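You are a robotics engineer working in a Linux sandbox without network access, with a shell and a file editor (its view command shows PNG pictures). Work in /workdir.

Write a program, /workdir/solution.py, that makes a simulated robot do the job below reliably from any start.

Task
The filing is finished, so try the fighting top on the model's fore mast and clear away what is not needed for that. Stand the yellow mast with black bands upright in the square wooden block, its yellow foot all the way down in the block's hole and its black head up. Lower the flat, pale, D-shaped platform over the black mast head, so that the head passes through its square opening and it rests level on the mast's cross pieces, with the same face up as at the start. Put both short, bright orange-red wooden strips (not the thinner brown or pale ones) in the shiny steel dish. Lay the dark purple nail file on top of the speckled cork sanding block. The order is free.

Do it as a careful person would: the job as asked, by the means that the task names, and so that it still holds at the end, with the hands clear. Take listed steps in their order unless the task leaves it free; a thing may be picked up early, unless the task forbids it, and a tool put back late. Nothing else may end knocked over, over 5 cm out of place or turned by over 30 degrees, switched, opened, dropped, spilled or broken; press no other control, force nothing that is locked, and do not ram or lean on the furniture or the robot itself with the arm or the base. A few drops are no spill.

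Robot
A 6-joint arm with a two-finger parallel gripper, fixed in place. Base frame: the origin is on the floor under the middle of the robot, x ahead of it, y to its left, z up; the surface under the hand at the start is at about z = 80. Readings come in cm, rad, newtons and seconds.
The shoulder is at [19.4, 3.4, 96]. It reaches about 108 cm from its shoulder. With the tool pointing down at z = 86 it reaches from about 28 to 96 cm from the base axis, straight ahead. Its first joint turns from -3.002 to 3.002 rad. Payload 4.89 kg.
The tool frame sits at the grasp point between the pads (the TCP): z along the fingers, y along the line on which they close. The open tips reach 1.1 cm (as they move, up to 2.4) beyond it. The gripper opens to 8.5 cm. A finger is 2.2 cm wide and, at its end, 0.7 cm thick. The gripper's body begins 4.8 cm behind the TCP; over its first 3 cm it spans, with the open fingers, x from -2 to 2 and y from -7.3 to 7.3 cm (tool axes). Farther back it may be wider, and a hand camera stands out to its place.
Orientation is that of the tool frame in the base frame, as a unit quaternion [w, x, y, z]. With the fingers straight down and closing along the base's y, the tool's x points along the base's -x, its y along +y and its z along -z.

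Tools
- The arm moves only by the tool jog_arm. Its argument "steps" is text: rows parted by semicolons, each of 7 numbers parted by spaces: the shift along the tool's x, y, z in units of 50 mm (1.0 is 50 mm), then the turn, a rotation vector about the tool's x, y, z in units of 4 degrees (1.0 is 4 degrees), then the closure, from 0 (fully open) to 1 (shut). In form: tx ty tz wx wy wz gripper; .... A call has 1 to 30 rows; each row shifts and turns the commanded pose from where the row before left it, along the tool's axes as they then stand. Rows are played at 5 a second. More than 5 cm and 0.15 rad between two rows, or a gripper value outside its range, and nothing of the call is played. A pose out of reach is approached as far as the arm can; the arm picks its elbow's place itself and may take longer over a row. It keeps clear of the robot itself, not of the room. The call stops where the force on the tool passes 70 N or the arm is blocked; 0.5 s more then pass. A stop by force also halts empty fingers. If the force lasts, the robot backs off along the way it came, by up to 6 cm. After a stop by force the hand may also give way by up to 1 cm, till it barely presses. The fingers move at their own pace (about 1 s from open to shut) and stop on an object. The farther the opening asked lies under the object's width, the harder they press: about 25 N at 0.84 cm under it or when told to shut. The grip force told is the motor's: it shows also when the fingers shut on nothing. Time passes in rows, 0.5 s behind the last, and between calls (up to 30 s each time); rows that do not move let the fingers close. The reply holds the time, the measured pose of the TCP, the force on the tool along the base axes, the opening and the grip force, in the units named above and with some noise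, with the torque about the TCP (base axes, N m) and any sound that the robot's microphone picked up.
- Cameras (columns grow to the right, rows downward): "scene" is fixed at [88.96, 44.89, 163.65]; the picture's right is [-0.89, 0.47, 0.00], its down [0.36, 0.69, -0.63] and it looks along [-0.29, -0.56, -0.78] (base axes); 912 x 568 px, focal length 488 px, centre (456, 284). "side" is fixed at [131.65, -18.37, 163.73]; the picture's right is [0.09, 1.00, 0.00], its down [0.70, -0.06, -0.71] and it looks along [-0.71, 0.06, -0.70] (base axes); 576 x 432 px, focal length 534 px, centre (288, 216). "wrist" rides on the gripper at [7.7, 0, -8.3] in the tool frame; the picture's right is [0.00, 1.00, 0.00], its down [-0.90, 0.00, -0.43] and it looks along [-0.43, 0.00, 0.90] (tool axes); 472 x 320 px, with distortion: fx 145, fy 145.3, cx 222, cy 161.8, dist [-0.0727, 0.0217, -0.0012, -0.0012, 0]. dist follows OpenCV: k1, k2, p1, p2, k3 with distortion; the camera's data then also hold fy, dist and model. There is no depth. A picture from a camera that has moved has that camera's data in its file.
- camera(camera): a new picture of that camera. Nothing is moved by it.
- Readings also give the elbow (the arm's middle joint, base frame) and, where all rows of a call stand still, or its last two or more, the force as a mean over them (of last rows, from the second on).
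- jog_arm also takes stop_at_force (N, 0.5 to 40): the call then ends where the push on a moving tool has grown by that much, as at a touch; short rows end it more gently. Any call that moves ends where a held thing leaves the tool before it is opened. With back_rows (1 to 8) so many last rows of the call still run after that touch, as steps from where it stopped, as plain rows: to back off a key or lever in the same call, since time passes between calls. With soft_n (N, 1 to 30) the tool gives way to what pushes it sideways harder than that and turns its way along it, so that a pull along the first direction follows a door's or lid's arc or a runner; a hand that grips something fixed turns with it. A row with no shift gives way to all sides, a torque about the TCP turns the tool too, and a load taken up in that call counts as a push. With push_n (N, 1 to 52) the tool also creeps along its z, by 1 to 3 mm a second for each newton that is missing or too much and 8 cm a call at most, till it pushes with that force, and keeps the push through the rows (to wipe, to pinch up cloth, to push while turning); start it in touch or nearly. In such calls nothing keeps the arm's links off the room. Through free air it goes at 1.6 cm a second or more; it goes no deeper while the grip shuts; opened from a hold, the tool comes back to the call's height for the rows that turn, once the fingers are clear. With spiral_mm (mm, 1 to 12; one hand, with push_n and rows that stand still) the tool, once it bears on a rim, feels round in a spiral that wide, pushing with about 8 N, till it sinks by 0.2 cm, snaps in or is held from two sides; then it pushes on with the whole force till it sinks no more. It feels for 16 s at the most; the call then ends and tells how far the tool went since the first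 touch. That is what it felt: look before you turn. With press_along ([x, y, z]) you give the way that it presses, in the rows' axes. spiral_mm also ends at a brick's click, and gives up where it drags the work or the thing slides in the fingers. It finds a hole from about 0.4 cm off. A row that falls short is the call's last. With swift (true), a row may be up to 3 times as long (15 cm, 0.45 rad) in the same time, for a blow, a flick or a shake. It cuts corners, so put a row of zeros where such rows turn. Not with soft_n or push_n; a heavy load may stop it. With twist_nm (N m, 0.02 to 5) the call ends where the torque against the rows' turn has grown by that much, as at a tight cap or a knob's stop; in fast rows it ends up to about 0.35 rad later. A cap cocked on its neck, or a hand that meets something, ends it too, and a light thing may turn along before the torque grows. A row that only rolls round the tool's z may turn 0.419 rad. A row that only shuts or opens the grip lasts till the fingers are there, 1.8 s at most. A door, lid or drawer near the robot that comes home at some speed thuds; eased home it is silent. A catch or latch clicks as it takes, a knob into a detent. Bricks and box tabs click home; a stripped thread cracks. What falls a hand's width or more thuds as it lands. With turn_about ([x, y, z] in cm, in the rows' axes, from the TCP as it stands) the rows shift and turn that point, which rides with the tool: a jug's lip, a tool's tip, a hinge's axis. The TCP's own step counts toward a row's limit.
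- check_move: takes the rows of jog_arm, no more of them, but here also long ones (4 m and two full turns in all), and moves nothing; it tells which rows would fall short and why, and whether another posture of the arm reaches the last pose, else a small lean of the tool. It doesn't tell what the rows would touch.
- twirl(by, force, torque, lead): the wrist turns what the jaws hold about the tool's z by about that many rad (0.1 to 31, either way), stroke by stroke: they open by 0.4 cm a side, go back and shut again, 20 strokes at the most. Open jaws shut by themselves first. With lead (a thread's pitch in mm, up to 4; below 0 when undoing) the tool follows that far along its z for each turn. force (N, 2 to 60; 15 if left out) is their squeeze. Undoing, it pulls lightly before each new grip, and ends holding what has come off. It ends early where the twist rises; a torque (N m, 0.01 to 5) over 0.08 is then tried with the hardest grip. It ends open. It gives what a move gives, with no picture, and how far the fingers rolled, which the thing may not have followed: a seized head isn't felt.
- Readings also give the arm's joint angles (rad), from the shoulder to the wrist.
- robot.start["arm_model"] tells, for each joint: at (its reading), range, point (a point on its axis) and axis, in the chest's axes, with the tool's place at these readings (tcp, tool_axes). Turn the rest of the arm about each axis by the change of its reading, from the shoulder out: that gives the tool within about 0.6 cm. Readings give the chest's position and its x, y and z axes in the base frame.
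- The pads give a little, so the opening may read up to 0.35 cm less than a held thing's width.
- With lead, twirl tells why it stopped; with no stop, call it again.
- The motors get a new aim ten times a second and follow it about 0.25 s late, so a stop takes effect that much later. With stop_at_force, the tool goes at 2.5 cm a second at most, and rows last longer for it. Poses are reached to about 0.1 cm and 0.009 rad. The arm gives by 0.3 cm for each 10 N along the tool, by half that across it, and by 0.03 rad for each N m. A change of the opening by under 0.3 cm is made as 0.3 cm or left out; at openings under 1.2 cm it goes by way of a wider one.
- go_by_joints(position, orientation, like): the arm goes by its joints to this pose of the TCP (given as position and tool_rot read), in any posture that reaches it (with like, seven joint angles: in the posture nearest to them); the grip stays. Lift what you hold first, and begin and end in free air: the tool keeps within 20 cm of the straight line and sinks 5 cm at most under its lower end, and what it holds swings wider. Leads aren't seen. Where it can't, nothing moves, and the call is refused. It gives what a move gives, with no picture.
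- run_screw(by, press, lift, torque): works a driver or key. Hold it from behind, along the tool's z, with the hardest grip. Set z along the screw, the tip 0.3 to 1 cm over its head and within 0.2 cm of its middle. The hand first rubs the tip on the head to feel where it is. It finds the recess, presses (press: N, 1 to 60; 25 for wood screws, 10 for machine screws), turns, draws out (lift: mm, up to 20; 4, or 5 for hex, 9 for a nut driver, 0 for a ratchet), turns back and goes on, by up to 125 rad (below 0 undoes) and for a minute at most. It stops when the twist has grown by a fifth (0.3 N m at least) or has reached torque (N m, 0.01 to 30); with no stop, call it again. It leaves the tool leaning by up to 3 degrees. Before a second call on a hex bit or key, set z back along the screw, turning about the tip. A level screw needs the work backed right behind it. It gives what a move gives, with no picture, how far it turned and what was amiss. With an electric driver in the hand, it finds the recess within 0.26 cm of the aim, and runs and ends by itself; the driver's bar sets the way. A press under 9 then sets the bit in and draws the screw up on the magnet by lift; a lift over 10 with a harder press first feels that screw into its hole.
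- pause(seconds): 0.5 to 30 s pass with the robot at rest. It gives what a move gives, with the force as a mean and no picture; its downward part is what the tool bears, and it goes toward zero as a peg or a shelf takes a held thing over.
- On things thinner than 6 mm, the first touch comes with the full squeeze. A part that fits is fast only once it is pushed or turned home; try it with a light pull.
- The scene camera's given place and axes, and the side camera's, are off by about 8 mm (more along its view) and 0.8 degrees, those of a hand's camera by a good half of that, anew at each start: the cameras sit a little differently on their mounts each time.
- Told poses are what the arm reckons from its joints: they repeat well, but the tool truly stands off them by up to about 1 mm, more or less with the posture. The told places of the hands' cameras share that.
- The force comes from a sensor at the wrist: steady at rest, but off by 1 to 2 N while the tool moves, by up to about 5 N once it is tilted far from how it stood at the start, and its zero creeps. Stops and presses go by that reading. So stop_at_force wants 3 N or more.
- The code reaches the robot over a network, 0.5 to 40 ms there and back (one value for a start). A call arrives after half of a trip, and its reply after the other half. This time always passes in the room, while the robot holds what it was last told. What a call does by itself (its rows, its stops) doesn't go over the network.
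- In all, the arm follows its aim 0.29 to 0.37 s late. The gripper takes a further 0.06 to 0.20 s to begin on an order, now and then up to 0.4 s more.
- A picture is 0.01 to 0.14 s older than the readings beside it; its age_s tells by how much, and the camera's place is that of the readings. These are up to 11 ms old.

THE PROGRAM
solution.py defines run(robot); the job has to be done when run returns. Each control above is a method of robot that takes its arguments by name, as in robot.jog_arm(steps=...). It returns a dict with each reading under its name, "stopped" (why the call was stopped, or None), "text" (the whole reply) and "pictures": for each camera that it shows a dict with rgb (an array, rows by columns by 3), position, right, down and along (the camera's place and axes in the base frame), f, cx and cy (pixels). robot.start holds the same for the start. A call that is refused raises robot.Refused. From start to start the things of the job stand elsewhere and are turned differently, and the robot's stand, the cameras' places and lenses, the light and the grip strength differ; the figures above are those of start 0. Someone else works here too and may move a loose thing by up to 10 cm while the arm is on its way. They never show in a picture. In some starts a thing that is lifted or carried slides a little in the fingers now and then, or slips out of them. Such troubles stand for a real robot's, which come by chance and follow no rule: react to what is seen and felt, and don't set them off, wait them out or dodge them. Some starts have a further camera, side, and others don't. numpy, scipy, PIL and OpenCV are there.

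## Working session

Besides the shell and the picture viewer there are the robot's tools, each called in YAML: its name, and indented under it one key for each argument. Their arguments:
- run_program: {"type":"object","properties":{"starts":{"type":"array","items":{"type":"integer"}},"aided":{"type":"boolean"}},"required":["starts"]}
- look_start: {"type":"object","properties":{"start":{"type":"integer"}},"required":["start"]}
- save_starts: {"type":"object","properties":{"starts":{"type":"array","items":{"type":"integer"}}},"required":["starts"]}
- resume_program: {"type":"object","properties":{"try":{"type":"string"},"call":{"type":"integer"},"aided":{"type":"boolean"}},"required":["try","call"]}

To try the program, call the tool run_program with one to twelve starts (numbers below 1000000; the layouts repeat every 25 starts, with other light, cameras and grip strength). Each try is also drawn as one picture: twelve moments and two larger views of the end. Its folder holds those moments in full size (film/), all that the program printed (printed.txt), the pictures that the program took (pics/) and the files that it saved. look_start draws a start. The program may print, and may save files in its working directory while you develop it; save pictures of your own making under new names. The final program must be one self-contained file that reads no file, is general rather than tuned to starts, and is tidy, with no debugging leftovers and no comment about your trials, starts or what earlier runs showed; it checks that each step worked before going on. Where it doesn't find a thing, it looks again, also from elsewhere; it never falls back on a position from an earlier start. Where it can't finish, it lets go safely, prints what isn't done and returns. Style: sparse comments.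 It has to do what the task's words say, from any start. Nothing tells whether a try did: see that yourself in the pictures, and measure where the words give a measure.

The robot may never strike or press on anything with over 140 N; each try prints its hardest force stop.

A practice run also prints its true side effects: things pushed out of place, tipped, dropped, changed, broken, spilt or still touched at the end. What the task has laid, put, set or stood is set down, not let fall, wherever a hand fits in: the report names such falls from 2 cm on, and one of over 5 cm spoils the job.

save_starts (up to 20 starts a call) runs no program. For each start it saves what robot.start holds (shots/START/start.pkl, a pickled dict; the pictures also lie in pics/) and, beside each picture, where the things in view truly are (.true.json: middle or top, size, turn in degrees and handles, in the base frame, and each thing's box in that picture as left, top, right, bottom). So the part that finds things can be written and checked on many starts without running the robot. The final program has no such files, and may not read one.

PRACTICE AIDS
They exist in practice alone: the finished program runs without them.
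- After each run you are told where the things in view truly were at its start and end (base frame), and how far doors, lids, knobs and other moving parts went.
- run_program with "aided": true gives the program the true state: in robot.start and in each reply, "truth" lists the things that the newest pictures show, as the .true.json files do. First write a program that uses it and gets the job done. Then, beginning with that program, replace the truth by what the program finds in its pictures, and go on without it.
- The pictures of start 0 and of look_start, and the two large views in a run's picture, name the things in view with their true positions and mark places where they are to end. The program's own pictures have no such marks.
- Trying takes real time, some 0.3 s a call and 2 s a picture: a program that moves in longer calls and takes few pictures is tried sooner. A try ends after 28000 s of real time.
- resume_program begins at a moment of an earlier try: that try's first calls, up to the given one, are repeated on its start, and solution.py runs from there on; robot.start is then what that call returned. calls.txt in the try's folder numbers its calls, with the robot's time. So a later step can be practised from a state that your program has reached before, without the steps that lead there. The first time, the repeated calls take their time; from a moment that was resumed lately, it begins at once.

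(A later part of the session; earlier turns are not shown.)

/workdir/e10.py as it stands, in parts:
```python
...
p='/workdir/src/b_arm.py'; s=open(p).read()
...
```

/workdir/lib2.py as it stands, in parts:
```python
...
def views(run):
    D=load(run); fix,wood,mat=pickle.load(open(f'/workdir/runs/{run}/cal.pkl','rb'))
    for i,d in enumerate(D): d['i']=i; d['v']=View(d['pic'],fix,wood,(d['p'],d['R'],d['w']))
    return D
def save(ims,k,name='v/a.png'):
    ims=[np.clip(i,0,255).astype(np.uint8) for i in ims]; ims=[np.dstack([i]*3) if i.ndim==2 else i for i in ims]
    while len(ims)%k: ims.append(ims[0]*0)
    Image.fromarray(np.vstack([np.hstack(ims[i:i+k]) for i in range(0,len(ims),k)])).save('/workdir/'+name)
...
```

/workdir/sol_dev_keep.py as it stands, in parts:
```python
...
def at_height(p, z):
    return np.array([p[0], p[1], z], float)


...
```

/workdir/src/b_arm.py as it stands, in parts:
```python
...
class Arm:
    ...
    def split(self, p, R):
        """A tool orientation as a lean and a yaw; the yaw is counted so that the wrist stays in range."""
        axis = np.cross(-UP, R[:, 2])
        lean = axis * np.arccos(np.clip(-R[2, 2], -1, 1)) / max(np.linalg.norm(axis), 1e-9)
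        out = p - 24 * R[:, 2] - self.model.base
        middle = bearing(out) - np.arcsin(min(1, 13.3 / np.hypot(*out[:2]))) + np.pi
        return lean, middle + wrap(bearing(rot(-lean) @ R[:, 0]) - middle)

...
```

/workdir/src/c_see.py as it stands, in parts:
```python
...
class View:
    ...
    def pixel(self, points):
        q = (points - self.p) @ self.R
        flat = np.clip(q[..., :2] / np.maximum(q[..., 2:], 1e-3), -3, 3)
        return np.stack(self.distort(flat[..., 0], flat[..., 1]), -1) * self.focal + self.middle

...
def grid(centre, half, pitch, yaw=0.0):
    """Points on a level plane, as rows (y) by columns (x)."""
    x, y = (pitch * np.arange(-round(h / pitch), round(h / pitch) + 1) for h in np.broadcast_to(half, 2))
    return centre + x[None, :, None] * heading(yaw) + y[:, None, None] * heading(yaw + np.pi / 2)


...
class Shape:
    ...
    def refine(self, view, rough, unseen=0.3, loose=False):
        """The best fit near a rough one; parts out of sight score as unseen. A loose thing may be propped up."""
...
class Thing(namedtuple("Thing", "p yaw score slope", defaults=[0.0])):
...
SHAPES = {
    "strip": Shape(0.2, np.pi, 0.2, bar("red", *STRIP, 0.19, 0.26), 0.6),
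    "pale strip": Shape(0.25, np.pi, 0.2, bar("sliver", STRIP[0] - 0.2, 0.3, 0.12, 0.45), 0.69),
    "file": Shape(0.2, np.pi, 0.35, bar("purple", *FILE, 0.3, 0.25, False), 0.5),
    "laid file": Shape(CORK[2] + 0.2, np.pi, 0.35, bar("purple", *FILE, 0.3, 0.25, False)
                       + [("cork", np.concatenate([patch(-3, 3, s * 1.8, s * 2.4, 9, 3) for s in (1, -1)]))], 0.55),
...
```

run_program:
  starts: [61,62,63,60,56,59,52,53]
  aided: true

```text
start 61: the program ran to its end; ended at 356 s after 196 calls; force stops 0; side effects: none; picture: runs/030_start61/film.png
truly, at the start (base frame, cm): fore mast middle [65.2, -1.3, 81.8], turned 45.0 degrees; mast block socket top [46.0, -24.7, 80.8], turned -135.0 degrees; fighting top middle [79.8, -23.5, 80.5], turned -131.0 degrees; mast crosstrees top [58.5, -7.9, 82.6], turned 45.0 degrees; notched trestletree middle [85.3, -38.2, 80.5], turned -120.0 degrees; parts dish top [19.0, -40.1, 81.0], turned -89.0 degrees; notched trestletree middle [69.5, -45.6, 80.5], turned 9.0 degrees; nail file middle [83.5, -20.0, 80.5], turned -57.0 degrees; sanding block middle [89.4, 23.8, 81.5], turned -160.0 degrees; mast holding block middle [46.0, -24.7, 82.1], turned -135.0 degrees; cotton rag middle [41.9, -55.7, 80.1], its own corners [[40.3, -46.5, 80.1], [40.3, -46.7, 80.3], [50.7, -57.5, 80.2], [50.8, -57.3, 80.1]], 52% lying open; steel parts dish middle [19.0, -40.1, 81.5], turned -89.0 degrees; drill switch middle [51.9, -66.5, 97.7], turned to -12.0 degrees (shut -12.0, open 12.0); drill quill middle [53.0, -70.0, 95.1], slid to -0.0 (shut 0.0, open 3.0); drill feed lever middle [49.0, -72.6, 102.1], turned to -0.0 degrees (shut 0.0, open 60.0); drill chuck middle [53.0, -70.0, 89.9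], turned to 0.0 degrees (shut 0.0, open 360.0)
truly, at the end (base frame, cm): fore mast middle [46.0, -24.8, 95.5], turned -135.0 degrees; mast block socket top [46.0, -24.7, 80.8], turned -135.0 degrees; fighting top middle [46.0, -24.6, 105.2], turned -135.0 degrees; mast crosstrees top [46.0, -24.8, 105.0], turned -135.0 degrees; notched trestletree middle [17.9, -40.7, 81.1], turned 110.0 degrees; parts dish top [19.0, -40.1, 81.0], turned -89.0 degrees; notched trestletree middle [20.1, -39.6, 81.1], turned -70.0 degrees; nail file middle [89.0, 23.9, 83.2], turned -161.0 degrees; sanding block middle [89.4, 23.9, 81.5], turned -160.0 degrees; mast holding block middle [46.0, -24.7, 82.1], turned -135.0 degrees; walnut batten middle [72.7, -25.0, 80.4], turned -174.0 degrees; empty zip bag middle [72.6, -32.9, 80.4], its own corners [[76.4, -26.0, 80.4], [64.2, -31.8, 80.4], [68.1, -40.1, 80.4], [80.3, -34.4, 80.4]], 100% lying open; drill switch middle [51.9, -66.5, 97.7], turned to -12.0 degrees (shut -12.0, open 12.0)
truly, parts that move: drill switch turns from -12 (shut) to 12 (open) degrees: -12 at the start, -12 to -12 on the way, -12 at the end; drill quill slides from 0 (shut) to 30 (open) mm: -0 at the start, -0 to -0 on the way, -0 at the end; drill feed lever turns from 0 (shut) to 60 (open) degrees: -0 at the start, -0 to -0 on the way, -0 at the end; drill chuck turns from 0 (shut) to 360 (open) degrees: 0 at the start, 0 to 0 on the way, 0 at the end; serving lay shaft turns from 0 (shut) to 360 (open) degrees: -0 at the start, -0 to -0 on the way, -0 at the end; serving crank turns from 0 (shut) to 360 (open) degrees: -0 at the start, -0 to -0 on the way, -0 at the end; vice knob turns from 0 (shut) to 2160 (open) degrees: 0 at the start, 0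 to 0 on the way, 0 at the end; serving bobbin slides from 0 (shut) to 130 (open) mm: 0 at the start, 0 to 0 on the way, 0 at the end
Done.

start 62: the program ran to its end; ended at 444 s after 250 calls; force stops 0; side effects: none; picture: runs/030_start62/film.png
truly, at the start (base frame, cm): fore mast middle [61.7, -4.8, 81.8], turned 45.0 degrees; mast block socket top [42.4, -28.3, 80.8], turned -135.0 degrees; fighting top middle [77.2, -26.9, 80.5], turned 34.0 degrees; mast crosstrees top [55.0, -11.5, 82.6], turned 45.0 degrees; notched trestletree middle [66.5, -48.9, 80.5], turned 119.0 degrees; parts dish top [21.0, -51.1, 81.0], turned -144.0 degrees; notched trestletree middle [74.4, -45.7, 80.5], turned 178.0 degrees; nail file middle [80.0, -23.5, 80.5], turned -57.0 degrees; sanding block middle [89.6, 12.8, 81.5], turned 160.0 degrees; mast holding block middle [42.4, -28.3, 82.1], turned -135.0 degrees; steel parts dish middle [21.0, -51.1, 81.5], turned -144.0 degrees; cotton rag middle [38.3, -59.3, 80.1], its own corners [[36.8, -50.1, 80.1], [36.8, -50.2, 80.3], [47.2, -61.0, 80.2], [47.2, -60.8, 80.1]], 52% lying open; drill switch middle [48.4, -70.0, 97.7], turned to -12.0 degrees (shut -12.0, open 12.0); empty zip bag middle [69.1, -36.5, 80.4], its own corners [[72.8, -29.6, 80.4], [60.7, -35.3, 80.4], [64.6, -43.7, 80.4], [76.8, -37.9, 80.4]], 100% lying open; walnut batten middle [69.2, -28.5, 80.4], turned -174.0 degrees; drill quill middle [49.5, -73.5, 95.1], slid to -0.0 (shut 0.0, open 3.0)
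truly, at the end (base frame, cm): fore mast middle [42.4, -28.3, 95.5], turned -135.0 degrees; mast block socket top [42.4, -28.3, 80.8], turned -135.0 degrees; fighting top middle [42.1, -28.4, 105.2], turned 44.0 degrees; mast crosstrees top [42.4, -28.3, 105.0], turned -135.0 degrees; notched trestletree middle [19.7, -51.3, 81.1], turned 110.0 degrees; parts dish top [21.0, -51.1, 81.0], turned -144.0 degrees; notched trestletree middle [22.0, -50.7, 81.1], turned 110.0 degrees; nail file middle [89.8, 12.5, 83.2], turned -21.0 degrees; sanding block middle [89.6, 12.8, 81.5], turned 160.0 degrees; mast holding block middle [42.4, -28.3, 82.1], turned -135.0 degrees; walnut batten middle [69.2, -28.5, 80.4], turned -174.0 degrees; drill switch middle [48.4, -70.0, 97.7], turned to -12.0 degrees (shut -12.0, open 12.0); empty zip bag middle [69.1, -36.5, 80.4], its own corners [[72.8, -29.6, 80.4], [60.7, -35.3, 80.4], [64.6, -43.7, 80.4], [76.8, -37.9, 80.4]], 100% lying open
truly, parts that move: drill switch turns from -12 (shut) to 12 (open) degrees: -12 at the start, -12 to -12 on the way, -12 at the end; drill quill slides from 0 (shut) to 30 (open) mm: -0 at the start, -0 to -0 on the way, -0 at the end; drill feed lever turns from 0 (shut) to 60 (open) degrees: -0 at the start, -0 to -0 on the way, -0 at the end; drill chuck turns from 0 (shut) to 360 (open) degrees: 0 at the start, 0 to 0 on the way, 0 at the end; serving lay shaft turns from 0 (shut) to 360 (open) degrees: -0 at the start, -0 to -0 on the way, -0 at the end; serving bobbin slides from 0 (shut) to 130 (open) mm: 0 at the start, 0 to 0 on the way, 0 at the end; serving crank turns from 0 (shut) to 360 (open) degrees: -0 at the start, -0 to -0 on the way, -0 at the end; sanding disc turns from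 0 (shut) to 360 (open) degrees: 0 at the start, 0 to 0 on the way, 0 at the end
Done.

start 63: the program ran to its end; ended at 370 s after 212 calls; force stops 0; side effects: none; picture: runs/030_start63/film.png
truly, at the start (base frame, cm): fore mast middle [54.6, -4.8, 81.8], turned 45.0 degrees; mast block socket top [35.4, -28.3, 80.8], turned -135.0 degrees; fighting top middle [69.1, -27.1, 80.5], turned -131.0 degrees; mast crosstrees top [47.9, -11.5, 82.6], turned 45.0 degrees; notched trestletree middle [50.7, -54.4, 80.5], turned 69.0 degrees; parts dish top [23.1, -45.5, 81.0], turned 12.0 degrees; notched trestletree middle [66.7, -46.3, 80.5], turned 29.0 degrees; nail file middle [72.9, -23.5, 80.5], turned -57.0 degrees; sanding block middle [71.5, 11.7, 81.5], turned -114.0 degrees; drill switch middle [41.3, -70.0, 97.7], turned to -12.0 degrees (shut -12.0, open 12.0); drill feed lever middle [38.4, -76.2, 102.1], turned to -0.0 degrees (shut 0.0, open 60.0); cotton rag middle [31.3, -59.3, 80.1], its own corners [[29.7, -50.1, 80.1], [29.7, -50.2, 80.3], [40.1, -61.0, 80.2], [40.1, -60.8, 80.1]], 52% lying open; drill quill middle [42.4, -73.5, 95.1], slid to -0.0 (shut 0.0, open 3.0); steel parts dish middle [23.1, -45.5, 81.5], turned 12.0 degrees; serving bobbin middle [16.3, -79.9, 84.0], slid to 0.0 (shut 0.0, open 13.0); drill chuck middle [42.4, -73.5, 89.9], turned to 0.0 degrees (shut 0.0, open 360.0)
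truly, at the end (base frame, cm): fore mast middle [35.4, -28.3, 95.5], turned -135.0 degrees; mast block socket top [35.4, -28.3, 80.8], turned -135.0 degrees; fighting top middle [35.4, -28.6, 105.2], turned -136.0 degrees; mast crosstrees top [35.4, -28.3, 105.0], turned -135.0 degrees; notched trestletree middle [24.3, -44.8, 81.1], turned 120.0 degrees; parts dish top [23.1, -45.5, 81.0], turned 12.0 degrees; notched trestletree middle [22.3, -46.2, 81.1], turned -70.0 degrees; nail file middle [71.6, 12.2, 83.2], turned 65.0 degrees; sanding block middle [71.5, 11.7, 81.5], turned -114.0 degrees; mast holding block middle [35.4, -28.3, 82.1], turned -135.0 degrees; steel parts dish middle [23.1, -45.5, 81.5], turned 12.0 degrees; drill switch middle [41.3, -70.0, 97.7], turned to -12.0 degrees (shut -12.0, open 12.0); walnut batten middle [62.1, -28.5, 80.4], turned -174.0 degrees; empty zip bag middle [62.0, -36.5, 80.4], its own corners [[65.8, -29.6, 80.4], [53.6, -35.3, 80.4], [57.5, -43.7, 80.4], [69.7, -37.9, 80.4]], 100% lying open
truly, parts that move: drill switch turns from -12 (shut) to 12 (open) degrees: -12 at the start, -12 to -12 on the way, -12 at the end; drill feed lever turns from 0 (shut) to 60 (open) degrees: -0 at the start, -0 to -0 on the way, -0 at the end; drill quill slides from 0 (shut) to 30 (open) mm: -0 at the start, -0 to -0 on the way, -0 at the end; serving bobbin slides from 0 (shut) to 130 (open) mm: 0 at the start, 0 to 0 on the way, 0 at the end; drill chuck turns from 0 (shut) to 360 (open) degrees: 0 at the start, 0 to 0 on the way, 0 at the end
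Done.

start 60: the program ran to its end; ended at 391 s after 217 calls; force stops 0; side effects: none; picture: runs/030_start60/film.png
truly, at the start (base frame, cm): fore mast middle [65.2, -1.3, 81.8], turned 45.0 degrees; mast block socket top [46.0, -24.7, 80.8], turned -135.0 degrees; fighting top middle [83.2, -38.9, 80.5], turned 170.0 degrees; mast crosstrees top [58.5, -7.9, 82.6], turned 45.0 degrees; notched trestletree middle [62.2, -44.9, 80.5], turned 27.0 degrees; parts dish top [21.0, -42.2, 81.0], turned 110.0 degrees; notched trestletree middle [71.4, -17.4, 80.5], turned 11.0 degrees; nail file middle [83.5, -20.0, 80.5], turned -57.0 degrees; sanding block middle [93.1, 21.5, 81.5], turned 77.0 degrees; mast holding block middle [46.0, -24.7, 82.1], turned -135.0 degrees; walnut batten middle [72.7, -25.0, 80.4], turned -174.0 degrees; empty zip bag middle [72.6, -32.9, 80.4], its own corners [[76.4, -26.0, 80.4], [64.2, -31.8, 80.4], [68.1, -40.1, 80.4], [80.3, -34.4, 80.4]], 100% lying open; pin vice middle [82.2, -12.7, 81.0], turned -67.0 degrees
truly, at the end (base frame, cm): fore mast middle [45.9, -24.7, 95.5], turned -135.0 degrees; mast block socket top [46.0, -24.7, 80.8], turned -135.0 degrees; fighting top middle [46.0, -24.7, 105.2], turned -135.0 degrees; mast crosstrees top [45.9, -24.7, 105.0], turned -135.0 degrees; notched trestletree middle [22.3, -41.4, 81.1], turned -70.0 degrees; parts dish top [21.0, -42.2, 81.0], turned 110.0 degrees; notched trestletree middle [20.0, -42.6, 81.1], turned -70.0 degrees; nail file middle [93.0, 21.5, 83.2], turned -102.0 degrees; sanding block middle [93.1, 21.5, 81.5], turned 77.0 degrees; mast holding block middle [46.0, -24.7, 82.1], turned -135.0 degrees; walnut batten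 middle [72.7, -25.0, 80.4], turned -174.0 degrees; empty zip bag middle [72.6, -32.9, 80.4], its own corners [[76.4, -26.0, 80.4], [64.2, -31.8, 80.4], [68.1, -40.1, 80.4], [80.3, -34.4, 80.4]], 100% lying open; drill switch middle [51.9, -66.5, 97.7], turned to -12.0 degrees (shut -12.0, open 12.0)
truly, parts that move: drill switch turns from -12 (shut) to 12 (open) degrees: -12 at the start, -12 to -12 on the way, -12 at the end; drill quill slides from 0 (shut) to 30 (open) mm: -0 at the start, -0 to -0 on the way, -0 at the end; drill feed lever turns from 0 (shut) to 60 (open) degrees: -0 at the start, -0 to -0 on the way, -0 at the end; drill chuck turns from 0 (shut) to 360 (open) degrees: 0 at the start, 0 to 0 on the way, 0 at the end; serving bobbin slides from 0 (shut) to 130 (open) mm: 0 at the start, 0 to 0 on the way, 0 at the end; serving lay shaft turns from 0 (shut) to 360 (open) degrees: -0 at the start, -0 to -0 on the way, -0 at the end; serving crank turns from 0 (shut) to 360 (open) degrees: -0 at the start, -0 to -0 on the way, -0 at the end
Done.

start 56: the program ran to its end; ended at 315 s after 173 calls; force stops 0; side effects: none; picture: runs/030_start56/film.png
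truly, at the start (base frame, cm): fore mast middle [58.1, -1.3, 81.8], turned 45.0 degrees; mast block socket top [38.9, -24.7, 80.8], turned -135.0 degrees; fighting top middle [72.7, -23.5, 80.5], turned -131.0 degrees; mast crosstrees top [51.4, -7.9, 82.6], turned 45.0 degrees; notched trestletree middle [76.6, -40.1, 80.5], turned 144.0 degrees; parts dish top [20.7, -43.8, 81.0], turned 161.0 degrees; notched trestletree middle [89.7, -32.2, 80.5], turned -61.0 degrees; nail file middle [76.4, -20.0, 80.5], turned -57.0 degrees; sanding block middle [76.2, 15.8, 81.5], turned 71.0 degrees; pin vice middle [75.1, -12.7, 81.0], turned -67.0 degrees; marker cap middle [83.6, -9.1, 80.7], turned 111.0 degrees; glue tube middle [78.1, -13.6, 80.7], turned 174.0 degrees
truly, at the end (base frame, cm): fore mast middle [38.9, -24.8, 95.5], turned -135.0 degrees; mast block socket top [38.9, -24.7, 80.8], turned -135.0 degrees; fighting top middle [38.9, -24.8, 105.2], turned -135.0 degrees; mast crosstrees top [38.9, -24.8, 105.0], turned -135.0 degrees; notched trestletree middle [21.7, -43.3, 81.1], turned 110.0 degrees; parts dish top [20.7, -43.8, 81.0], turned 161.0 degrees; notched trestletree middle [19.6, -44.4, 81.1], turned -70.0 degrees; nail file middle [76.0, 16.1, 83.2], turned 69.0 degrees; sanding block middle [76.2, 15.8, 81.5], turned 71.0 degrees; mast holding block middle [38.9, -24.7, 82.1], turned -135.0 degrees; walnut batten middle [65.7, -25.0, 80.4], turned -174.0 degrees; empty zip bag middle [65.5, -32.9, 80.4], its own corners [[69.3, -26.0, 80.4], [57.1, -31.8, 80.4], [61.1, -40.1, 80.4], [73.2, -34.4, 80.4]], 100% lying open; drill switch middle [44.8, -66.5, 97.7], turned to -12.0 degrees (shut -12.0, open 12.0)
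truly, parts that move: drill switch turns from -12 (shut) to 12 (open) degrees: -12 at the start, -12 to -12 on the way, -12 at the end; drill feed lever turns from 0 (shut) to 60 (open) degrees: -0 at the start, -0 to -0 on the way, -0 at the end; drill quill slides from 0 (shut) to 30 (open) mm: -0 at the start, -0 to -0 on the way, -0 at the end; drill chuck turns from 0 (shut) to 360 (open) degrees: 0 at the start, 0 to 0 on the way, 0 at the end; serving bobbin slides from 0 (shut) to 130 (open) mm: 0 at the start, 0 to 0 on the way, 0 at the end; serving lay shaft turns from 0 (shut) to 360 (open) degrees: -0 at the start, -0 to -0 on the way, -0 at the end
Done.

start 59: the program ran to its end; ended at 302 s after 175 calls; force stops 0; side effects: none; picture: runs/030_start59/film.png
truly, at the start (base frame, cm): fore mast middle [61.7, 2.3, 81.8], turned 45.0 degrees; mast block socket top [42.4, -21.2, 80.8], turned -135.0 degrees; fighting top middle [76.2, -20.0, 80.5], turned -131.0 degrees; mast crosstrees top [55.0, -4.4, 82.6], turned 45.0 degrees; notched trestletree middle [70.9, -39.6, 80.5], turned 83.0 degrees; parts dish top [25.2, -36.9, 81.0], turned 35.0 degrees; notched trestletree middle [70.2, -13.9, 80.5], turned -20.0 degrees; nail file middle [80.0, -16.4, 80.5], turned -57.0 degrees; sanding block middle [85.9, 23.1, 81.5], turned -4.0 degrees; mast holding block middle [42.4, -21.2, 82.1], turned -135.0 degrees; pin vice middle [78.6, -9.2, 81.0], turned -67.0 degrees; walnut batten middle [69.2, -21.4, 80.4], turned -174.0 degrees; glue tube cap middle [81.8, -8.2, 81.0], turned 174.0 degrees; glue tube middle [81.6, -10.1, 80.7], turned 174.0 degrees
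truly, at the end (base frame, cm): fore mast middle [42.4, -21.2, 95.5], turned -135.0 degrees; mast block socket top [42.4, -21.2, 80.8], turned -135.0 degrees; fighting top middle [42.5, -21.0, 105.2], turned -135.0 degrees; mast crosstrees top [42.4, -21.2, 105.0], turned -135.0 degrees; notched trestletree middle [26.3, -36.3, 81.1], turned 120.0 degrees; parts dish top [25.2, -36.9, 81.0], turned 35.0 degrees; notched trestletree middle [24.3, -37.5, 81.1], turned -50.0 degrees; nail file middle [86.2, 23.0, 83.2], turned -3.0 degrees; sanding block middle [85.9, 23.1, 81.5], turned -4.0 degrees; mast holding block middle [42.4, -21.2, 82.1], turned -135.0 degrees; walnut batten middle [69.2, -21.4, 80.4], turned -174.0 degrees; empty zip bag middle [69.1, -29.4, 80.4], its own corners [[72.8, -22.5, 80.4], [60.7, -28.2, 80.4], [64.6, -36.6, 80.4], [76.8, -30.9, 80.4]], 100% lying open; steel parts dish middle [25.2, -36.9, 81.5], turned 35.0 degrees; drill switch middle [48.4, -62.9, 97.7], turned to -12.0 degrees (shut -12.0, open 12.0)
truly, parts that move: drill switch turns from -12 (shut) to 12 (open) degrees: -12 at the start, -12 to -12 on the way, -12 at the end; drill feed lever turns from 0 (shut) to 60 (open) degrees: -0 at the start, -0 to -0 on the way, -0 at the end; drill quill slides from 0 (shut) to 30 (open) mm: -0 at the start, -0 to -0 on the way, -0 at the end; drill chuck turns from 0 (shut) to 360 (open) degrees: 0 at the start, 0 to 0 on the way, 0 at the end; serving bobbin slides from 0 (shut) to 130 (open) mm: 0 at the start, 0 to 0 on the way, 0 at the end; serving lay shaft turns from 0 (shut) to 360 (open) degrees: -0 at the start, -0 to -0 on the way, -0 at the end; vice knob turns from 0 (shut) to 2160 (open) degrees: 0 at the start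, 0 to 0 on the way, 0 at the end
Done.

start 52: the program ran to its end; ended at 314 s after 174 calls; force stops 0; side effects: none; picture: runs/030_start52/film.png
truly, at the start (base frame, cm): fore mast middle [61.7, -4.8, 81.8], turned 45.0 degrees; mast block socket top [42.4, -28.3, 80.8], turned -135.0 degrees; fighting top middle [76.2, -27.1, 80.5], turned -131.0 degrees; mast crosstrees top [55.0, -11.5, 82.6], turned 45.0 degrees; notched trestletree middle [80.8, -37.9, 80.5], turned -6.0 degrees; parts dish top [25.8, -48.9, 81.0], turned 42.0 degrees; notched trestletree middle [84.4, -41.1, 80.5], turned 28.0 degrees; nail file middle [80.0, -23.5, 80.5], turned -57.0 degrees; sanding block middle [82.7, 6.2, 81.5], turned 162.0 degrees; mast holding block middle [42.4, -28.3, 82.1], turned -135.0 degrees; steel parts dish middle [25.8, -48.9, 81.5], turned 42.0 degrees; cotton rag middle [38.3, -59.3, 80.1], its own corners [[36.8, -50.1, 80.1], [36.8, -50.2, 80.3], [47.2, -61.0, 80.2], [47.2, -60.8, 80.1]], 52% lying open; walnut batten middle [69.2, -28.5, 80.4], turned -174.0 degrees; empty zip bag middle [69.1, -36.5, 80.4], its own corners [[72.8, -29.6, 80.4], [60.7, -35.3, 80.4], [64.6, -43.7, 80.4], [76.8, -37.9, 80.4]], 100% lying open; drill switch middle [48.4, -70.0, 97.7], turned to -12.0 degrees (shut -12.0, open 12.0)
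truly, at the end (base frame, cm): fore mast middle [42.5, -28.4, 95.5], turned -135.0 degrees; mast block socket top [42.5, -28.3, 80.8], turned -135.0 degrees; fighting top middle [42.5, -28.1, 105.2], turned -135.0 degrees; mast crosstrees top [42.5, -28.4, 105.0], turned -135.0 degrees; notched trestletree middle [24.8, -49.3, 81.1], turned -70.0 degrees; parts dish top [25.8, -48.9, 81.0], turned 42.0 degrees; notched trestletree middle [27.1, -48.4, 81.1], turned -70.0 degrees; nail file middle [82.8, 6.1, 83.2], turned -17.0 degrees; sanding block middle [82.7, 6.2, 81.5], turned 162.0 degrees; mast holding block middle [42.5, -28.3, 82.1], turned -135.0 degrees; walnut batten middle [69.2, -28.5, 80.4], turned -174.0 degrees; empty zip bag middle [69.1, -36.5, 80.4], its own corners [[72.8, -29.6, 80.4], [60.7, -35.3, 80.4], [64.6, -43.7, 80.4], [76.8, -37.9, 80.4]], 100% lying open; drill switch middle [48.4, -70.0, 97.7], turned to -12.0 degrees (shut -12.0, open 12.0); steel parts dish middle [25.8, -48.9, 81.5], turned 42.0 degrees
truly, parts that move: drill switch turns from -12 (shut) to 12 (open) degrees: -12 at the start, -12 to -12 on the way, -12 at the end; drill quill slides from 0 (shut) to 30 (open) mm: -0 at the start, -0 to -0 on the way, -0 at the end; drill feed lever turns from 0 (shut) to 60 (open) degrees: -0 at the start, -0 to -0 on the way, -0 at the end; drill chuck turns from 0 (shut) to 360 (open) degrees: 0 at the start, 0 to 0 on the way, 0 at the end; serving bobbin slides from 0 (shut) to 130 (open) mm: 0 at the start, 0 to 0 on the way, 0 at the end
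Done.

start 53: the program ran to its end; ended at 310 s after 171 calls; force stops 0; side effects: none; picture: runs/030_start53/film.png
truly, at the start (base frame, cm): fore mast middle [61.7, -11.9, 81.8], turned 45.0 degrees; mast block socket top [42.4, -35.3, 80.8], turned -135.0 degrees; fighting top middle [76.2, -34.2, 80.5], turned -131.0 degrees; mast crosstrees top [55.0, -18.5, 82.6], turned 45.0 degrees; notched trestletree middle [59.5, -57.4, 80.5], turned -141.0 degrees; parts dish top [18.6, -59.2, 81.0], turned -68.0 degrees; notched trestletree middle [72.0, -52.5, 80.5], turned -128.0 degrees; nail file middle [80.0, -30.6, 80.5], turned -57.0 degrees; sanding block middle [82.5, 11.8, 81.5], turned -160.0 degrees; mast holding block middle [42.4, -35.3, 82.1], turned -135.0 degrees; steel parts dish middle [18.6, -59.2, 81.5], turned -68.0 degrees; cotton rag middle [38.3, -66.3, 80.1], its own corners [[36.8, -57.1, 80.1], [36.8, -57.3, 80.3], [47.2, -68.1, 80.2], [47.2, -67.9, 80.1]], 52% lying open; drill switch middle [48.4, -77.1, 97.7], turned to -12.0 degrees (shut -12.0, open 12.0); drill feed lever middle [45.4, -83.2, 102.1], turned to -0.0 degrees (shut 0.0, open 60.0); drill quill middle [49.5, -80.6, 95.1], slid to -0.0 (shut 0.0, open 3.0); empty zip bag middle [69.1, -43.5, 80.4], its own corners [[72.8, -36.6, 80.4], [60.7, -42.4, 80.4], [64.6, -50.7, 80.4], [76.8, -45.0, 80.4]], 100% lying open
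truly, at the end (base frame, cm): fore mast middle [42.4, -35.3, 95.5], turned -135.0 degrees; mast block socket top [42.4, -35.3, 80.8], turned -135.0 degrees; fighting top middle [42.5, -35.3, 105.2], turned -135.0 degrees; mast crosstrees top [42.4, -35.3, 105.0], turned -135.0 degrees; notched trestletree middle [19.7, -58.8, 81.1], turned 110.0 degrees; parts dish top [18.6, -59.2, 81.0], turned -68.0 degrees; notched trestletree middle [17.5, -60.0, 81.1], turned -50.0 degrees; nail file middle [82.4, 12.6, 83.2], turned 20.0 degrees; sanding block middle [82.5, 11.8, 81.5], turned -160.0 degrees; mast holding block middle [42.4, -35.3, 82.1], turned -135.0 degrees; drill switch middle [48.4, -77.1, 97.7], turned to -12.0 degrees (shut -12.0, open 12.0); walnut batten middle [69.2, -35.6, 80.4], turned -174.0 degrees; empty zip bag middle [69.1, -43.5, 80.4], its own corners [[72.8, -36.6, 80.4], [60.7, -42.4, 80.4], [64.6, -50.7, 80.4], [76.8, -45.0, 80.4]], 100% lying open
truly, parts that move: drill switch turns from -12 (shut) to 12 (open) degrees: -12 at the start, -12 to -12 on the way, -12 at the end; drill feed lever turns from 0 (shut) to 60 (open) degrees: -0 at the start, -0 to -0 on the way, -0 at the end; drill quill slides from 0 (shut) to 30 (open) mm: -0 at the start, -0 to -0 on the way, -0 at the end; drill chuck turns from 0 (shut) to 360 (open) degrees: 0 at the start, 0 to 0 on the way, 0 at the end; serving lay shaft turns from 0 (shut) to 360 (open) degrees: -0 at the start, -0 to -0 on the way, -0 at the end; serving crank turns from 0 (shut) to 360 (open) degrees: -0 at the start, -0 to -0 on the way, -0 at the end; serving bobbin slides from 0 (shut) to 130 (open) mm: 0 at the start, 0 to 0 on the way, 0 at the end
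Done.
```

```bash
cd /workdir && N=14 python3 notable.py 030
```

```text
030_start52 END t 314.4 calls 174 cpu 19 cal 0.014 probes 2 park 0 Fmax 3 low {'confcork': 0.69}
030_start53 END t 309.8 calls 171 cpu 19 cal 0.016 probes 1 park 0 Fmax 5 low {'confcork': 0.71}
030_start56 END t 315.3 calls 173 cpu 19 cal 0.017 probes 1 park 0 Fmax 6 low {'confcork': 0.7}
     #44 [sweep #41] !! inspect Blocked no room for the arm
030_start59 END t 302.3 calls 175 cpu 19 cal 0.015 probes 1 park 0 Fmax 4 low {}
     #46 [sweep #41] = inspect strip None
030_start60 END t 391.2 calls 217 cpu 20 cal 0.013 probes 2 park 1 Fmax 5 low {'confcork': 0.71}
     #46 [sweep #41] = inspect strip None
     #109 [park #109] > park  #109 t200
     #129 [grip mast] !! come_to_block Dropped it slipped out of the fingers
     #133 [stand_mast #132] ~MOVED mast [65.4 -0.9 81.8] 44.0 85
     #171 [seat_mast #167] ~MOVED mast [ 45.8 -24.8  95.6] -135.0 0
030_start61 END t 356.1 calls 196 cpu 19 cal 0.013 probes 3 park 1 Fmax 4 low {'confcork': 0.72, 'conftop': 0.72}
     #44 [sweep #41] !! inspect Blocked no room for the arm
     #107 [park #107] > park  #107 t205
030_start62 END t 443.9 calls 250 cpu 23 cal 0.013 probes 4 park 0 Fmax 25 low {'confcork': 0.69}
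     #108 [grip mast] !! come_to_block Dropped it slipped out of the fingers
     #112 [stand_mast #111] ~MOVED mast [ 65.3 -13.2  81.8] 66.0 85
     #114 [stand_mast #111] = inspect top None
     #137 ~held mast err [-0.46  0.03  0.51] tilt 4 yaw -135.0
     #140 ~held mast err [-0.46  0.07  0.47] tilt 4 yaw -135.0
     #179 F25 grip top
     #179 [grip top] !! grip Trouble the arm was stopped (None)
     #198 [grip top] !! fit_top Dropped it slipped out of the fingers
     #201 [put_back #201] > put_back  #201 t365
     #203 [put_back #201] ~MOVED top [ 62.3 -18.4  80.3] 3.0 178
030_start63 END t 369.8 calls 212 cpu 21 cal 0.010 probes 1 park 0 Fmax 4 low {}
     #46 [sweep #41] = inspect strip None
     #85 [grip file] !! lay_file Dropped it slipped out of the fingers
     #113 [set_down #106] ~MOVED file [71.6 12.2 83.2] 65.0 0
     #148 [seat_mast #144] ~MOVED mast [ 35.4 -28.4  95.6] -135.0 1
     #172 [set_down #170] !! set_down Dropped it slipped out of the fingers
     #175 [put_back #175] > put_back  #175 t319
     #177 [put_back #175] ~MOVED top [ 35.1 -28.6 105.2] -136.0 0
     #177 [reseat_top #178] > reseat_top  #178 t321
```

View /workdir/runs/030_start62/film.png

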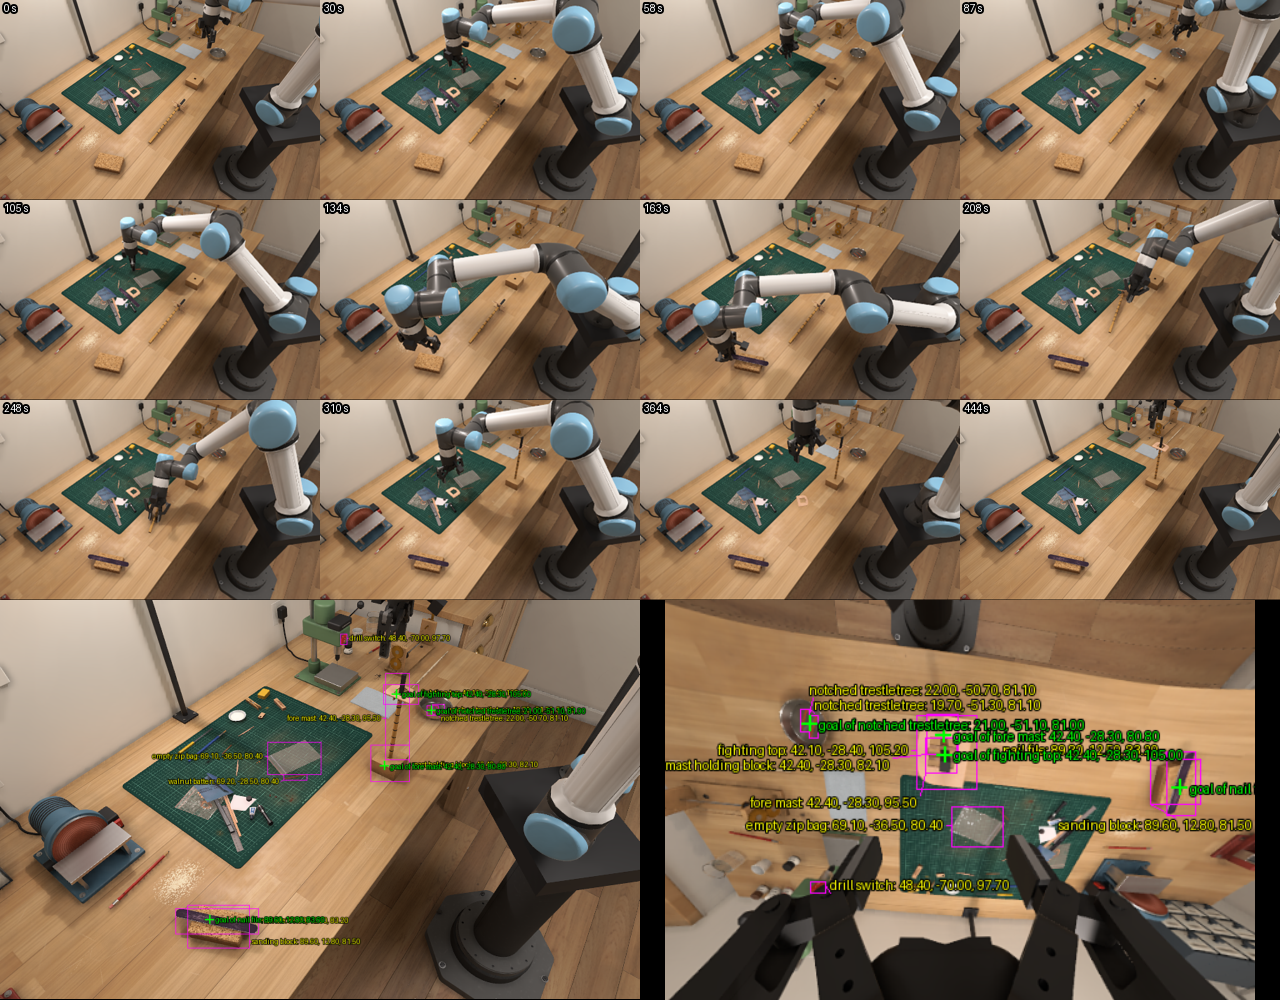

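```bash
cd /workdir && cat seg.py; python3 seg.py 030s62 170 250 | cut -c1-170
```

```text
import sys,re
run,a,b=sys.argv[1].replace('s','_start') if '_' not in sys.argv[1] else sys.argv[1],int(sys.argv[2]),int(sys.argv[3]); n=0; full=len(sys.argv)>4; pic=''
for l in open(f'/workdir/runs/{run}/dbg.txt'):
    l=l.strip()
    if l.startswith('.jog'): n=int(l.split()[1])
    if l.startswith('.pic'): pic+=' p'+l.split()[1]; continue
    if a<=n<=b and (full or not l.startswith('.jog')):
        print((pic[-12:]+' ' if pic else '')+re.sub(r'stopped in row (\d+): the force.*','TOUCH',l)[:150])
    if full or not l.startswith('.jog') or n<a: pic=''
 p42 = confirm top [ 77.17 -26.85  80.5 ] 33.7 s0.99 ERR [-0.    0.06] -0.3
~LAG [1.25 0.11]
!! grip Trouble the arm was stopped (None)
~LAG [1.37 0.24]
~LAG [1.35 0.16]
= top_fitted  False
> fit_top  #182 t333
= top_on_mast  None
 p43 ~MOVED top [ 77.5 -27.3  80.5] 33.0 0
= find_head  [ 42.22 -28.39 109.8 ] 0.0 s0.93 ERR [-0.08  0.01] -45.0
 p44 = inspect top ([ 77.44 -27.3   80.5 ] 33.0 s0.87 ERR [-0.06  0.03] -0.0, )
> pick top #186 t340
= choose_grasp top Grasp[0.   1.57 0.   5.7  6.8  0.  ]
> grip top #186 t340
 p45 = confirm top [ 77.44 -27.34  80.5 ] 33.4 s0.99 ERR [-0.08 -0.  ] 0.4
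~SOUND ['heard: thud']
!! fit_top Dropped it slipped out of the fingers
= top_fitted  False
> fit_top  #201 t365
> put_back  #201 t365
 p46 ~MOVED top [ 62.3 -18.4  80.3] 3.0 178
 p47 = top_on_mast  None
 p48 = find_head  [ 42.19 -28.39 109.8 ] 0.0 s0.94 ERR [-0.11  0.01] -45.0
 p49 p50 = inspect top ([ 62.33 -18.48  80.2 ] 2.6 s0.87 ERR [ 0.02 -0.08] -0.4, )
= rim_shows  True
> pick top #212 t378
= choose_grasp top Grasp[1.   3.14 0.35 7.4  8.15 2.2 ]
> grip top #212 t378
 p51 = confirm top [ 62.41 -18.37  80.2 ] 3.4 s0.89 ERR [0.11 0.02] 0.4
 p52 ~held top err [0.   0.06 0.19] tilt 178 yaw 44.0
> set_down  #225 t401
= fit_top  False
 p53 ~MOVED top [ 42.1 -28.4 105.2] 44.0 180
= top_on_mast  [ 42.12 -28.46 105.2 ] 404.7 s0.82
= top_fitted  True
 p54 = inspect dish ([ 20.99 -51.2   82.9 ] 0.0 s0.83 ERR [-0.01 -0.1 ] -36.0, )
= count_strips  2
= strips_cleared  True
 p55 = file_laid  True
 p56 = top_on_mast  [ 42.11 -28.46 105.2 ] 44.5 s0.79
= mast_stands  True
 p57 = top_on_mast  [ 42.08 -28.46 105.2 ] 44.5 s0.75
= top_fitted  True
END t 443.9 calls 250 cpu 23
```

```bash
cd /workdir && python3 seg.py 030s62 174 184 f | cut -c1-170; cat pv.py; ls t5[0-7].py; grep -l rim_shows t*.py; cat t56.py | head -40
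```

```text
.jog 175 2  t 318.9 [77.92, -26.41, 84.08] F [-0.2, 0.0, 0.8] w 8.21
.jog 176 6 4.0 t 320.7 [77.93, -26.41, 82.22] F [-0.3, -0.5, 0.8] w 8.21
.jog 177 16 3.0 t 323.8 [77.98, -26.43, 81.37] F [-0.5, -0.8, 1.2] w 8.21 TOUCH
.jog 178 2  t 324.9 [77.96, -26.41, 81.54] F [-0.3, -0.3, 0.5] w 8.21
~LAG [1.25 0.11]
.jog 179 2  t 327.1 [78.0, -26.3, 82.79] F [-3.1, 4.6, 24.3] w 3.44
!! grip Trouble the arm was stopped (None)
~LAG [1.37 0.24]
.jog 180 1  t 329.9 [77.99, -26.32, 82.91] F [-0.5, -0.1, 0.4] w 4.33
~LAG [1.35 0.16]
.jog 181 5  t 331.5 [77.96, -26.33, 85.56] F [-0.2, -0.1, 0.1] w 4.33
.jog 182 1  t 333.0 [77.96, -26.33, 85.55] F [-0.2, -0.4, -0.1] w 8.51
= top_fitted  False
> fit_top  #182 t333
= top_on_mast  None
.jog 183 16  t 336.9 [47.52, -32.3, 116.81] F [-0.2, -0.2, 0.1] w 8.51
 p43 ~MOVED top [ 77.5 -27.3  80.5] 33.0 0
= find_head  [ 42.22 -28.39 109.8 ] 0.0 s0.93 ERR [-0.08  0.01] -45.0
# usage: pv.py run:pic[:name[:half]] ...   crops round the true place of a thing
from lib2 import *
ims=[]; C={}
for a in sys.argv[1:]:
    run,i,*r=a.split(':'); run=run.replace('s','_start'); D=C.get(run) or C.setdefault(run,views(run)); d=D[int(i)]; v=d['v']
    if not r: ims.append(cv2.resize(v.rgb[:,76:396],(400,400),interpolation=cv2.INTER_CUBIC)); continue
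    size=int(r[1]) if len(r)>1 else 70
    t=min(d['T'][r[0]],key=lambda t:apart(t[0],d['p']) if len(r)<3 else -t[0][2]); x,y=v.pixel(t[0]).astype(int); print(a,d['tag'][-30:],t)
    x,y=np.clip(x,0,471),np.clip(y,0,319)
    ims.append(cv2.resize(np.pad(v.rgb,((size,size),(size,size),(0,0)))[y:y+2*size,x:x+2*size],(400,400),interpolation=cv2.INTER_CUBIC))
save(ims,min(4,len(ims)))
t50.py
t51.py
t52.py
t53.py
t54.py
t55.py
t56.py
t57.py
t53.py
from lib2 import *
run='025_start12'; D=views(run); job=job_of(run,D); s=job.scout; arm=job.arm
block=Thing(np.array([42.4,-28.3,84.2]),np.radians(-135),1); arm.obstacle=mast_in(block); s.known['block']=block
out=bearing(block.p-arm.model.base)
for r in (7,9,12,16,20,24):
    line=[]
    for a in range(0,360,30):
        spot=at_height(block.p+r*heading(out+np.radians(a)),80); best=[]
        for pitch in (0,0.35,0.7,1.0):
            b=-9
            for yaw in np.arange(12)*np.pi/6:
                R=facing(yaw,pitch); p=spot-R@(-PAD_HALF*np.sign(pitch),0,tip_reach(0))
                if not s.intrusion('top',p,R,0): b=max(b,min(arm.room(p,R),arm.room(p+4*UP,R)))
            best.append(b)
        line.append('%2.0f/%2.0f/%2.0f'%(max(best[:2]),best[2],best[3]))
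    print(r,' | '.join(line))
```

```bash
cd /workdir && cat > t59.py <<'E'
from lib2 import *
D=views('030_start62')
ims=[]
for i in (41,42,44,45,50,51,52,56):
    d=D[i]; v=d['v']; p,a,t=d['T']['top'][0]
    pts=grid(at_height(p,p[2]+0.05),5,0.035,a)
    im=np.stack([map_coordinates(c,np.moveaxis(v.pixel(pts),-1,0)[::-1],order=3) for c in cv2.split(v.rgb)],-1)
    print(i,d['tag'],p,t,np.linalg.norm(v.p-p)); ims.append(im)
save(ims,4)
E
python3 -W ignore t59.py
```

```text
41 fit_top/inspect top [ 77.2 -26.9  80.5] 1 20.79877268386754
42 fit_top/pick top/grip top/confirm top [ 77.2 -26.9  80.5] 1 13.733177949143329
44 fit_top/inspect top [ 77.5 -27.3  80.5] 0 20.979079440439403
45 fit_top/pick top/grip top/confirm top [ 77.5 -27.3  80.5] 0 14.589720007030781
50 fit_top/inspect top [ 62.3 -18.4  80.3] 178 20.631269558493507
51 fit_top/pick top/grip top/confirm top [ 62.3 -18.4  80.3] 178 14.73903661906283
52 fit_top [ 42.  -28.4 113.8] 178 12.77116298565129
56 mast_stands/top_on_mast [ 42.1 -28.4 105.2] 180 20.250187879226548
```

View /workdir/v/a.png

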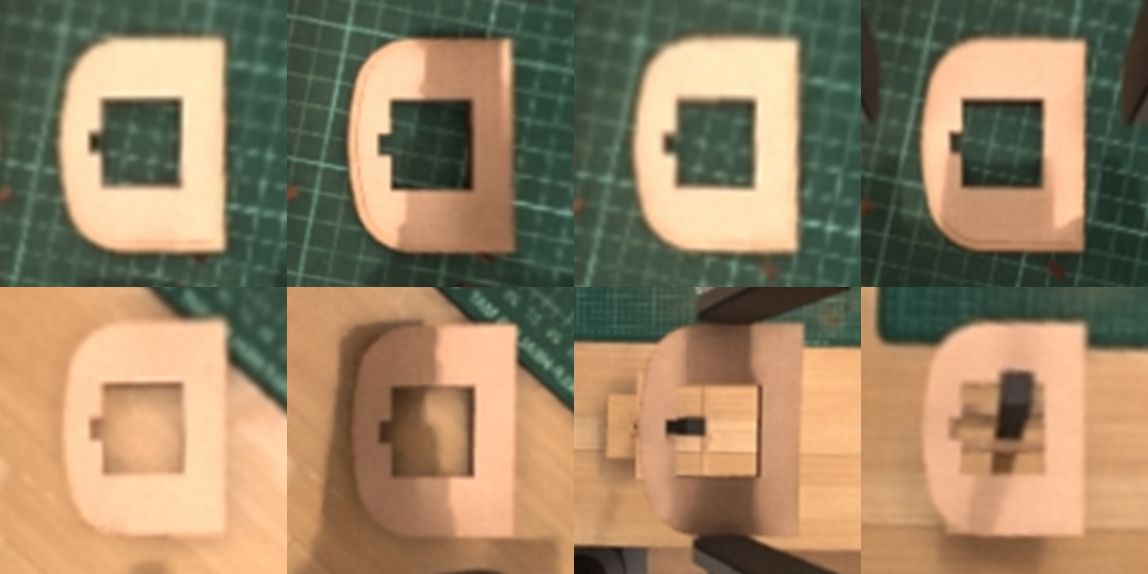

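```bash
cd /workdir && cat t53.py; cat data.py; cat > t60.py <<'E'
from lib2 import *
import os
from multiprocessing import Pool
def one(run):
    out=[]
    try: D=views(run)
    except Exception as e: return out
    for d in D:
        if 'top' not in d['T']: continue
        p,a,t=d['T']['top'][0]; v=d['v']
        if t is None or 5<t<175 or np.linalg.norm(v.p-p)>23.5: continue
        z=p[2] if p[2]>81.5 else (80.5 if p[2]>80.4 else 80.2)
        fit=max((SHAPES['top'].refine(v,Thing(at_height(p,z),a+k,0),0.9) for k in (0,np.pi)),key=lambda f:f.score)
        if fit.score<0.5: continue
        v.cues={}
        out.append(dict(run=run,i=d['i'],tag=d['tag'],pic=d['pic'],fix=None,args=(d['p'],d['R'],d['w']),fit=tuple(fit),up=t<90,dist=np.linalg.norm(v.p-p)))
    return out
runs=[os.path.basename(os.path.dirname(f)) for f in sorted(glob.glob('runs/*/cal.pkl'))]
with Pool(4) as P: F=sum(P.map(one,runs),[])
pickle.dump(F,open('faces2.pkl','wb'))
from collections import Counter
print(Counter((f['up'],f['tag'].split('/')[-1],int(f['dist']/4)*4) for f in F))
print(Counter(f['run'] for f in F if not f['up']))
E
nproc; time python3 -W ignore t60.py
```

```text
from lib2 import *
R=pickle.load(open('faces.pkl','rb'))
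for run,i,p,a,t,pic,hand,(fix,wood,mat) in sorted(R,key=lambda r:r[4]):
    v=View(pic,fix,wood,hand); f=SHAPES['top'].refine(v,Thing(at_height(p,p[2]+0.05),a,1))
    if f.score<0.6: continue
    if rim_shows(v,f)==(t>90): print(run,i,p,t,np.linalg.norm(v.p-p))
import pickle,numpy as np,glob,os
from scipy.spatial.transform import Rotation
NAMES={'fore mast':'mast','mast block socket':'block','fighting top':'top','notched trestletree':'strip','nail file':'file','sanding block':'cork','parts dish':'dish','mast crosstrees':'cross'}
def load(run):
    L=pickle.load(open(f'runs/{run}/log.pkl','rb')); out=[]; T={}
    for tag,cam,o,last in L:
        new={}
        for t in o.get('truth',[]):
            if t['name'] in NAMES: new.setdefault(NAMES[t['name']],[]).append((np.array(t.get('centre',t.get('top')),float),np.radians(t['yaw']),t.get('tilt')))
        for n,ts in new.items():
            if len(ts)>=len(T.get(n,[])): T[n]=ts
            else:
                k=np.argmin([np.linalg.norm(ts[0][0]-q[0]) for q in T[n]]); T[n]=list(T[n]); T[n][k]=ts[0]
        out.append(dict(tag=tag,cam=cam,pic=o['pictures'][cam],T=dict(T),seen=new,truth=o.get('truth'),last=last,p=np.array(last['position']),R=Rotation.from_quat(np.roll(last['tool_rot'],-1)).as_matrix(),w=last['grip_width']))
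    for k in range(len(out)-2,-1,-1):
        for n,ts in out[k+1]['T'].items():
            if len(ts)>len(out[k]['T'].get(n,[])): out[k]['T'][n]=ts
    return out
RUNS=['006_start1','006_start7']+[f'008_start{s}' for s in range(2,7)]
2
Still running in the background as job /tmp/bash_jobs.1000/4815662be562 (pid 10831).
```

```bash
cd /workdir && ps aux | grep t60 | head; cat /tmp/bash_jobs.1000/4815662be562/stdout | tail -3; free -m; ls runs/*/cal.pkl | wc -l
```

```text
agent    11182  0.0  0.0   4320  2668 ?        S    22:58   0:00 grep t60
    return out
RUNS=['006_start1','006_start7']+[f'008_start{s}' for s in range(2,7)]
2
               total        used        free      shared  buff/cache   available
Mem:            3984        2097        1838          13         281        1887
Swap:              0           0           0
80
```

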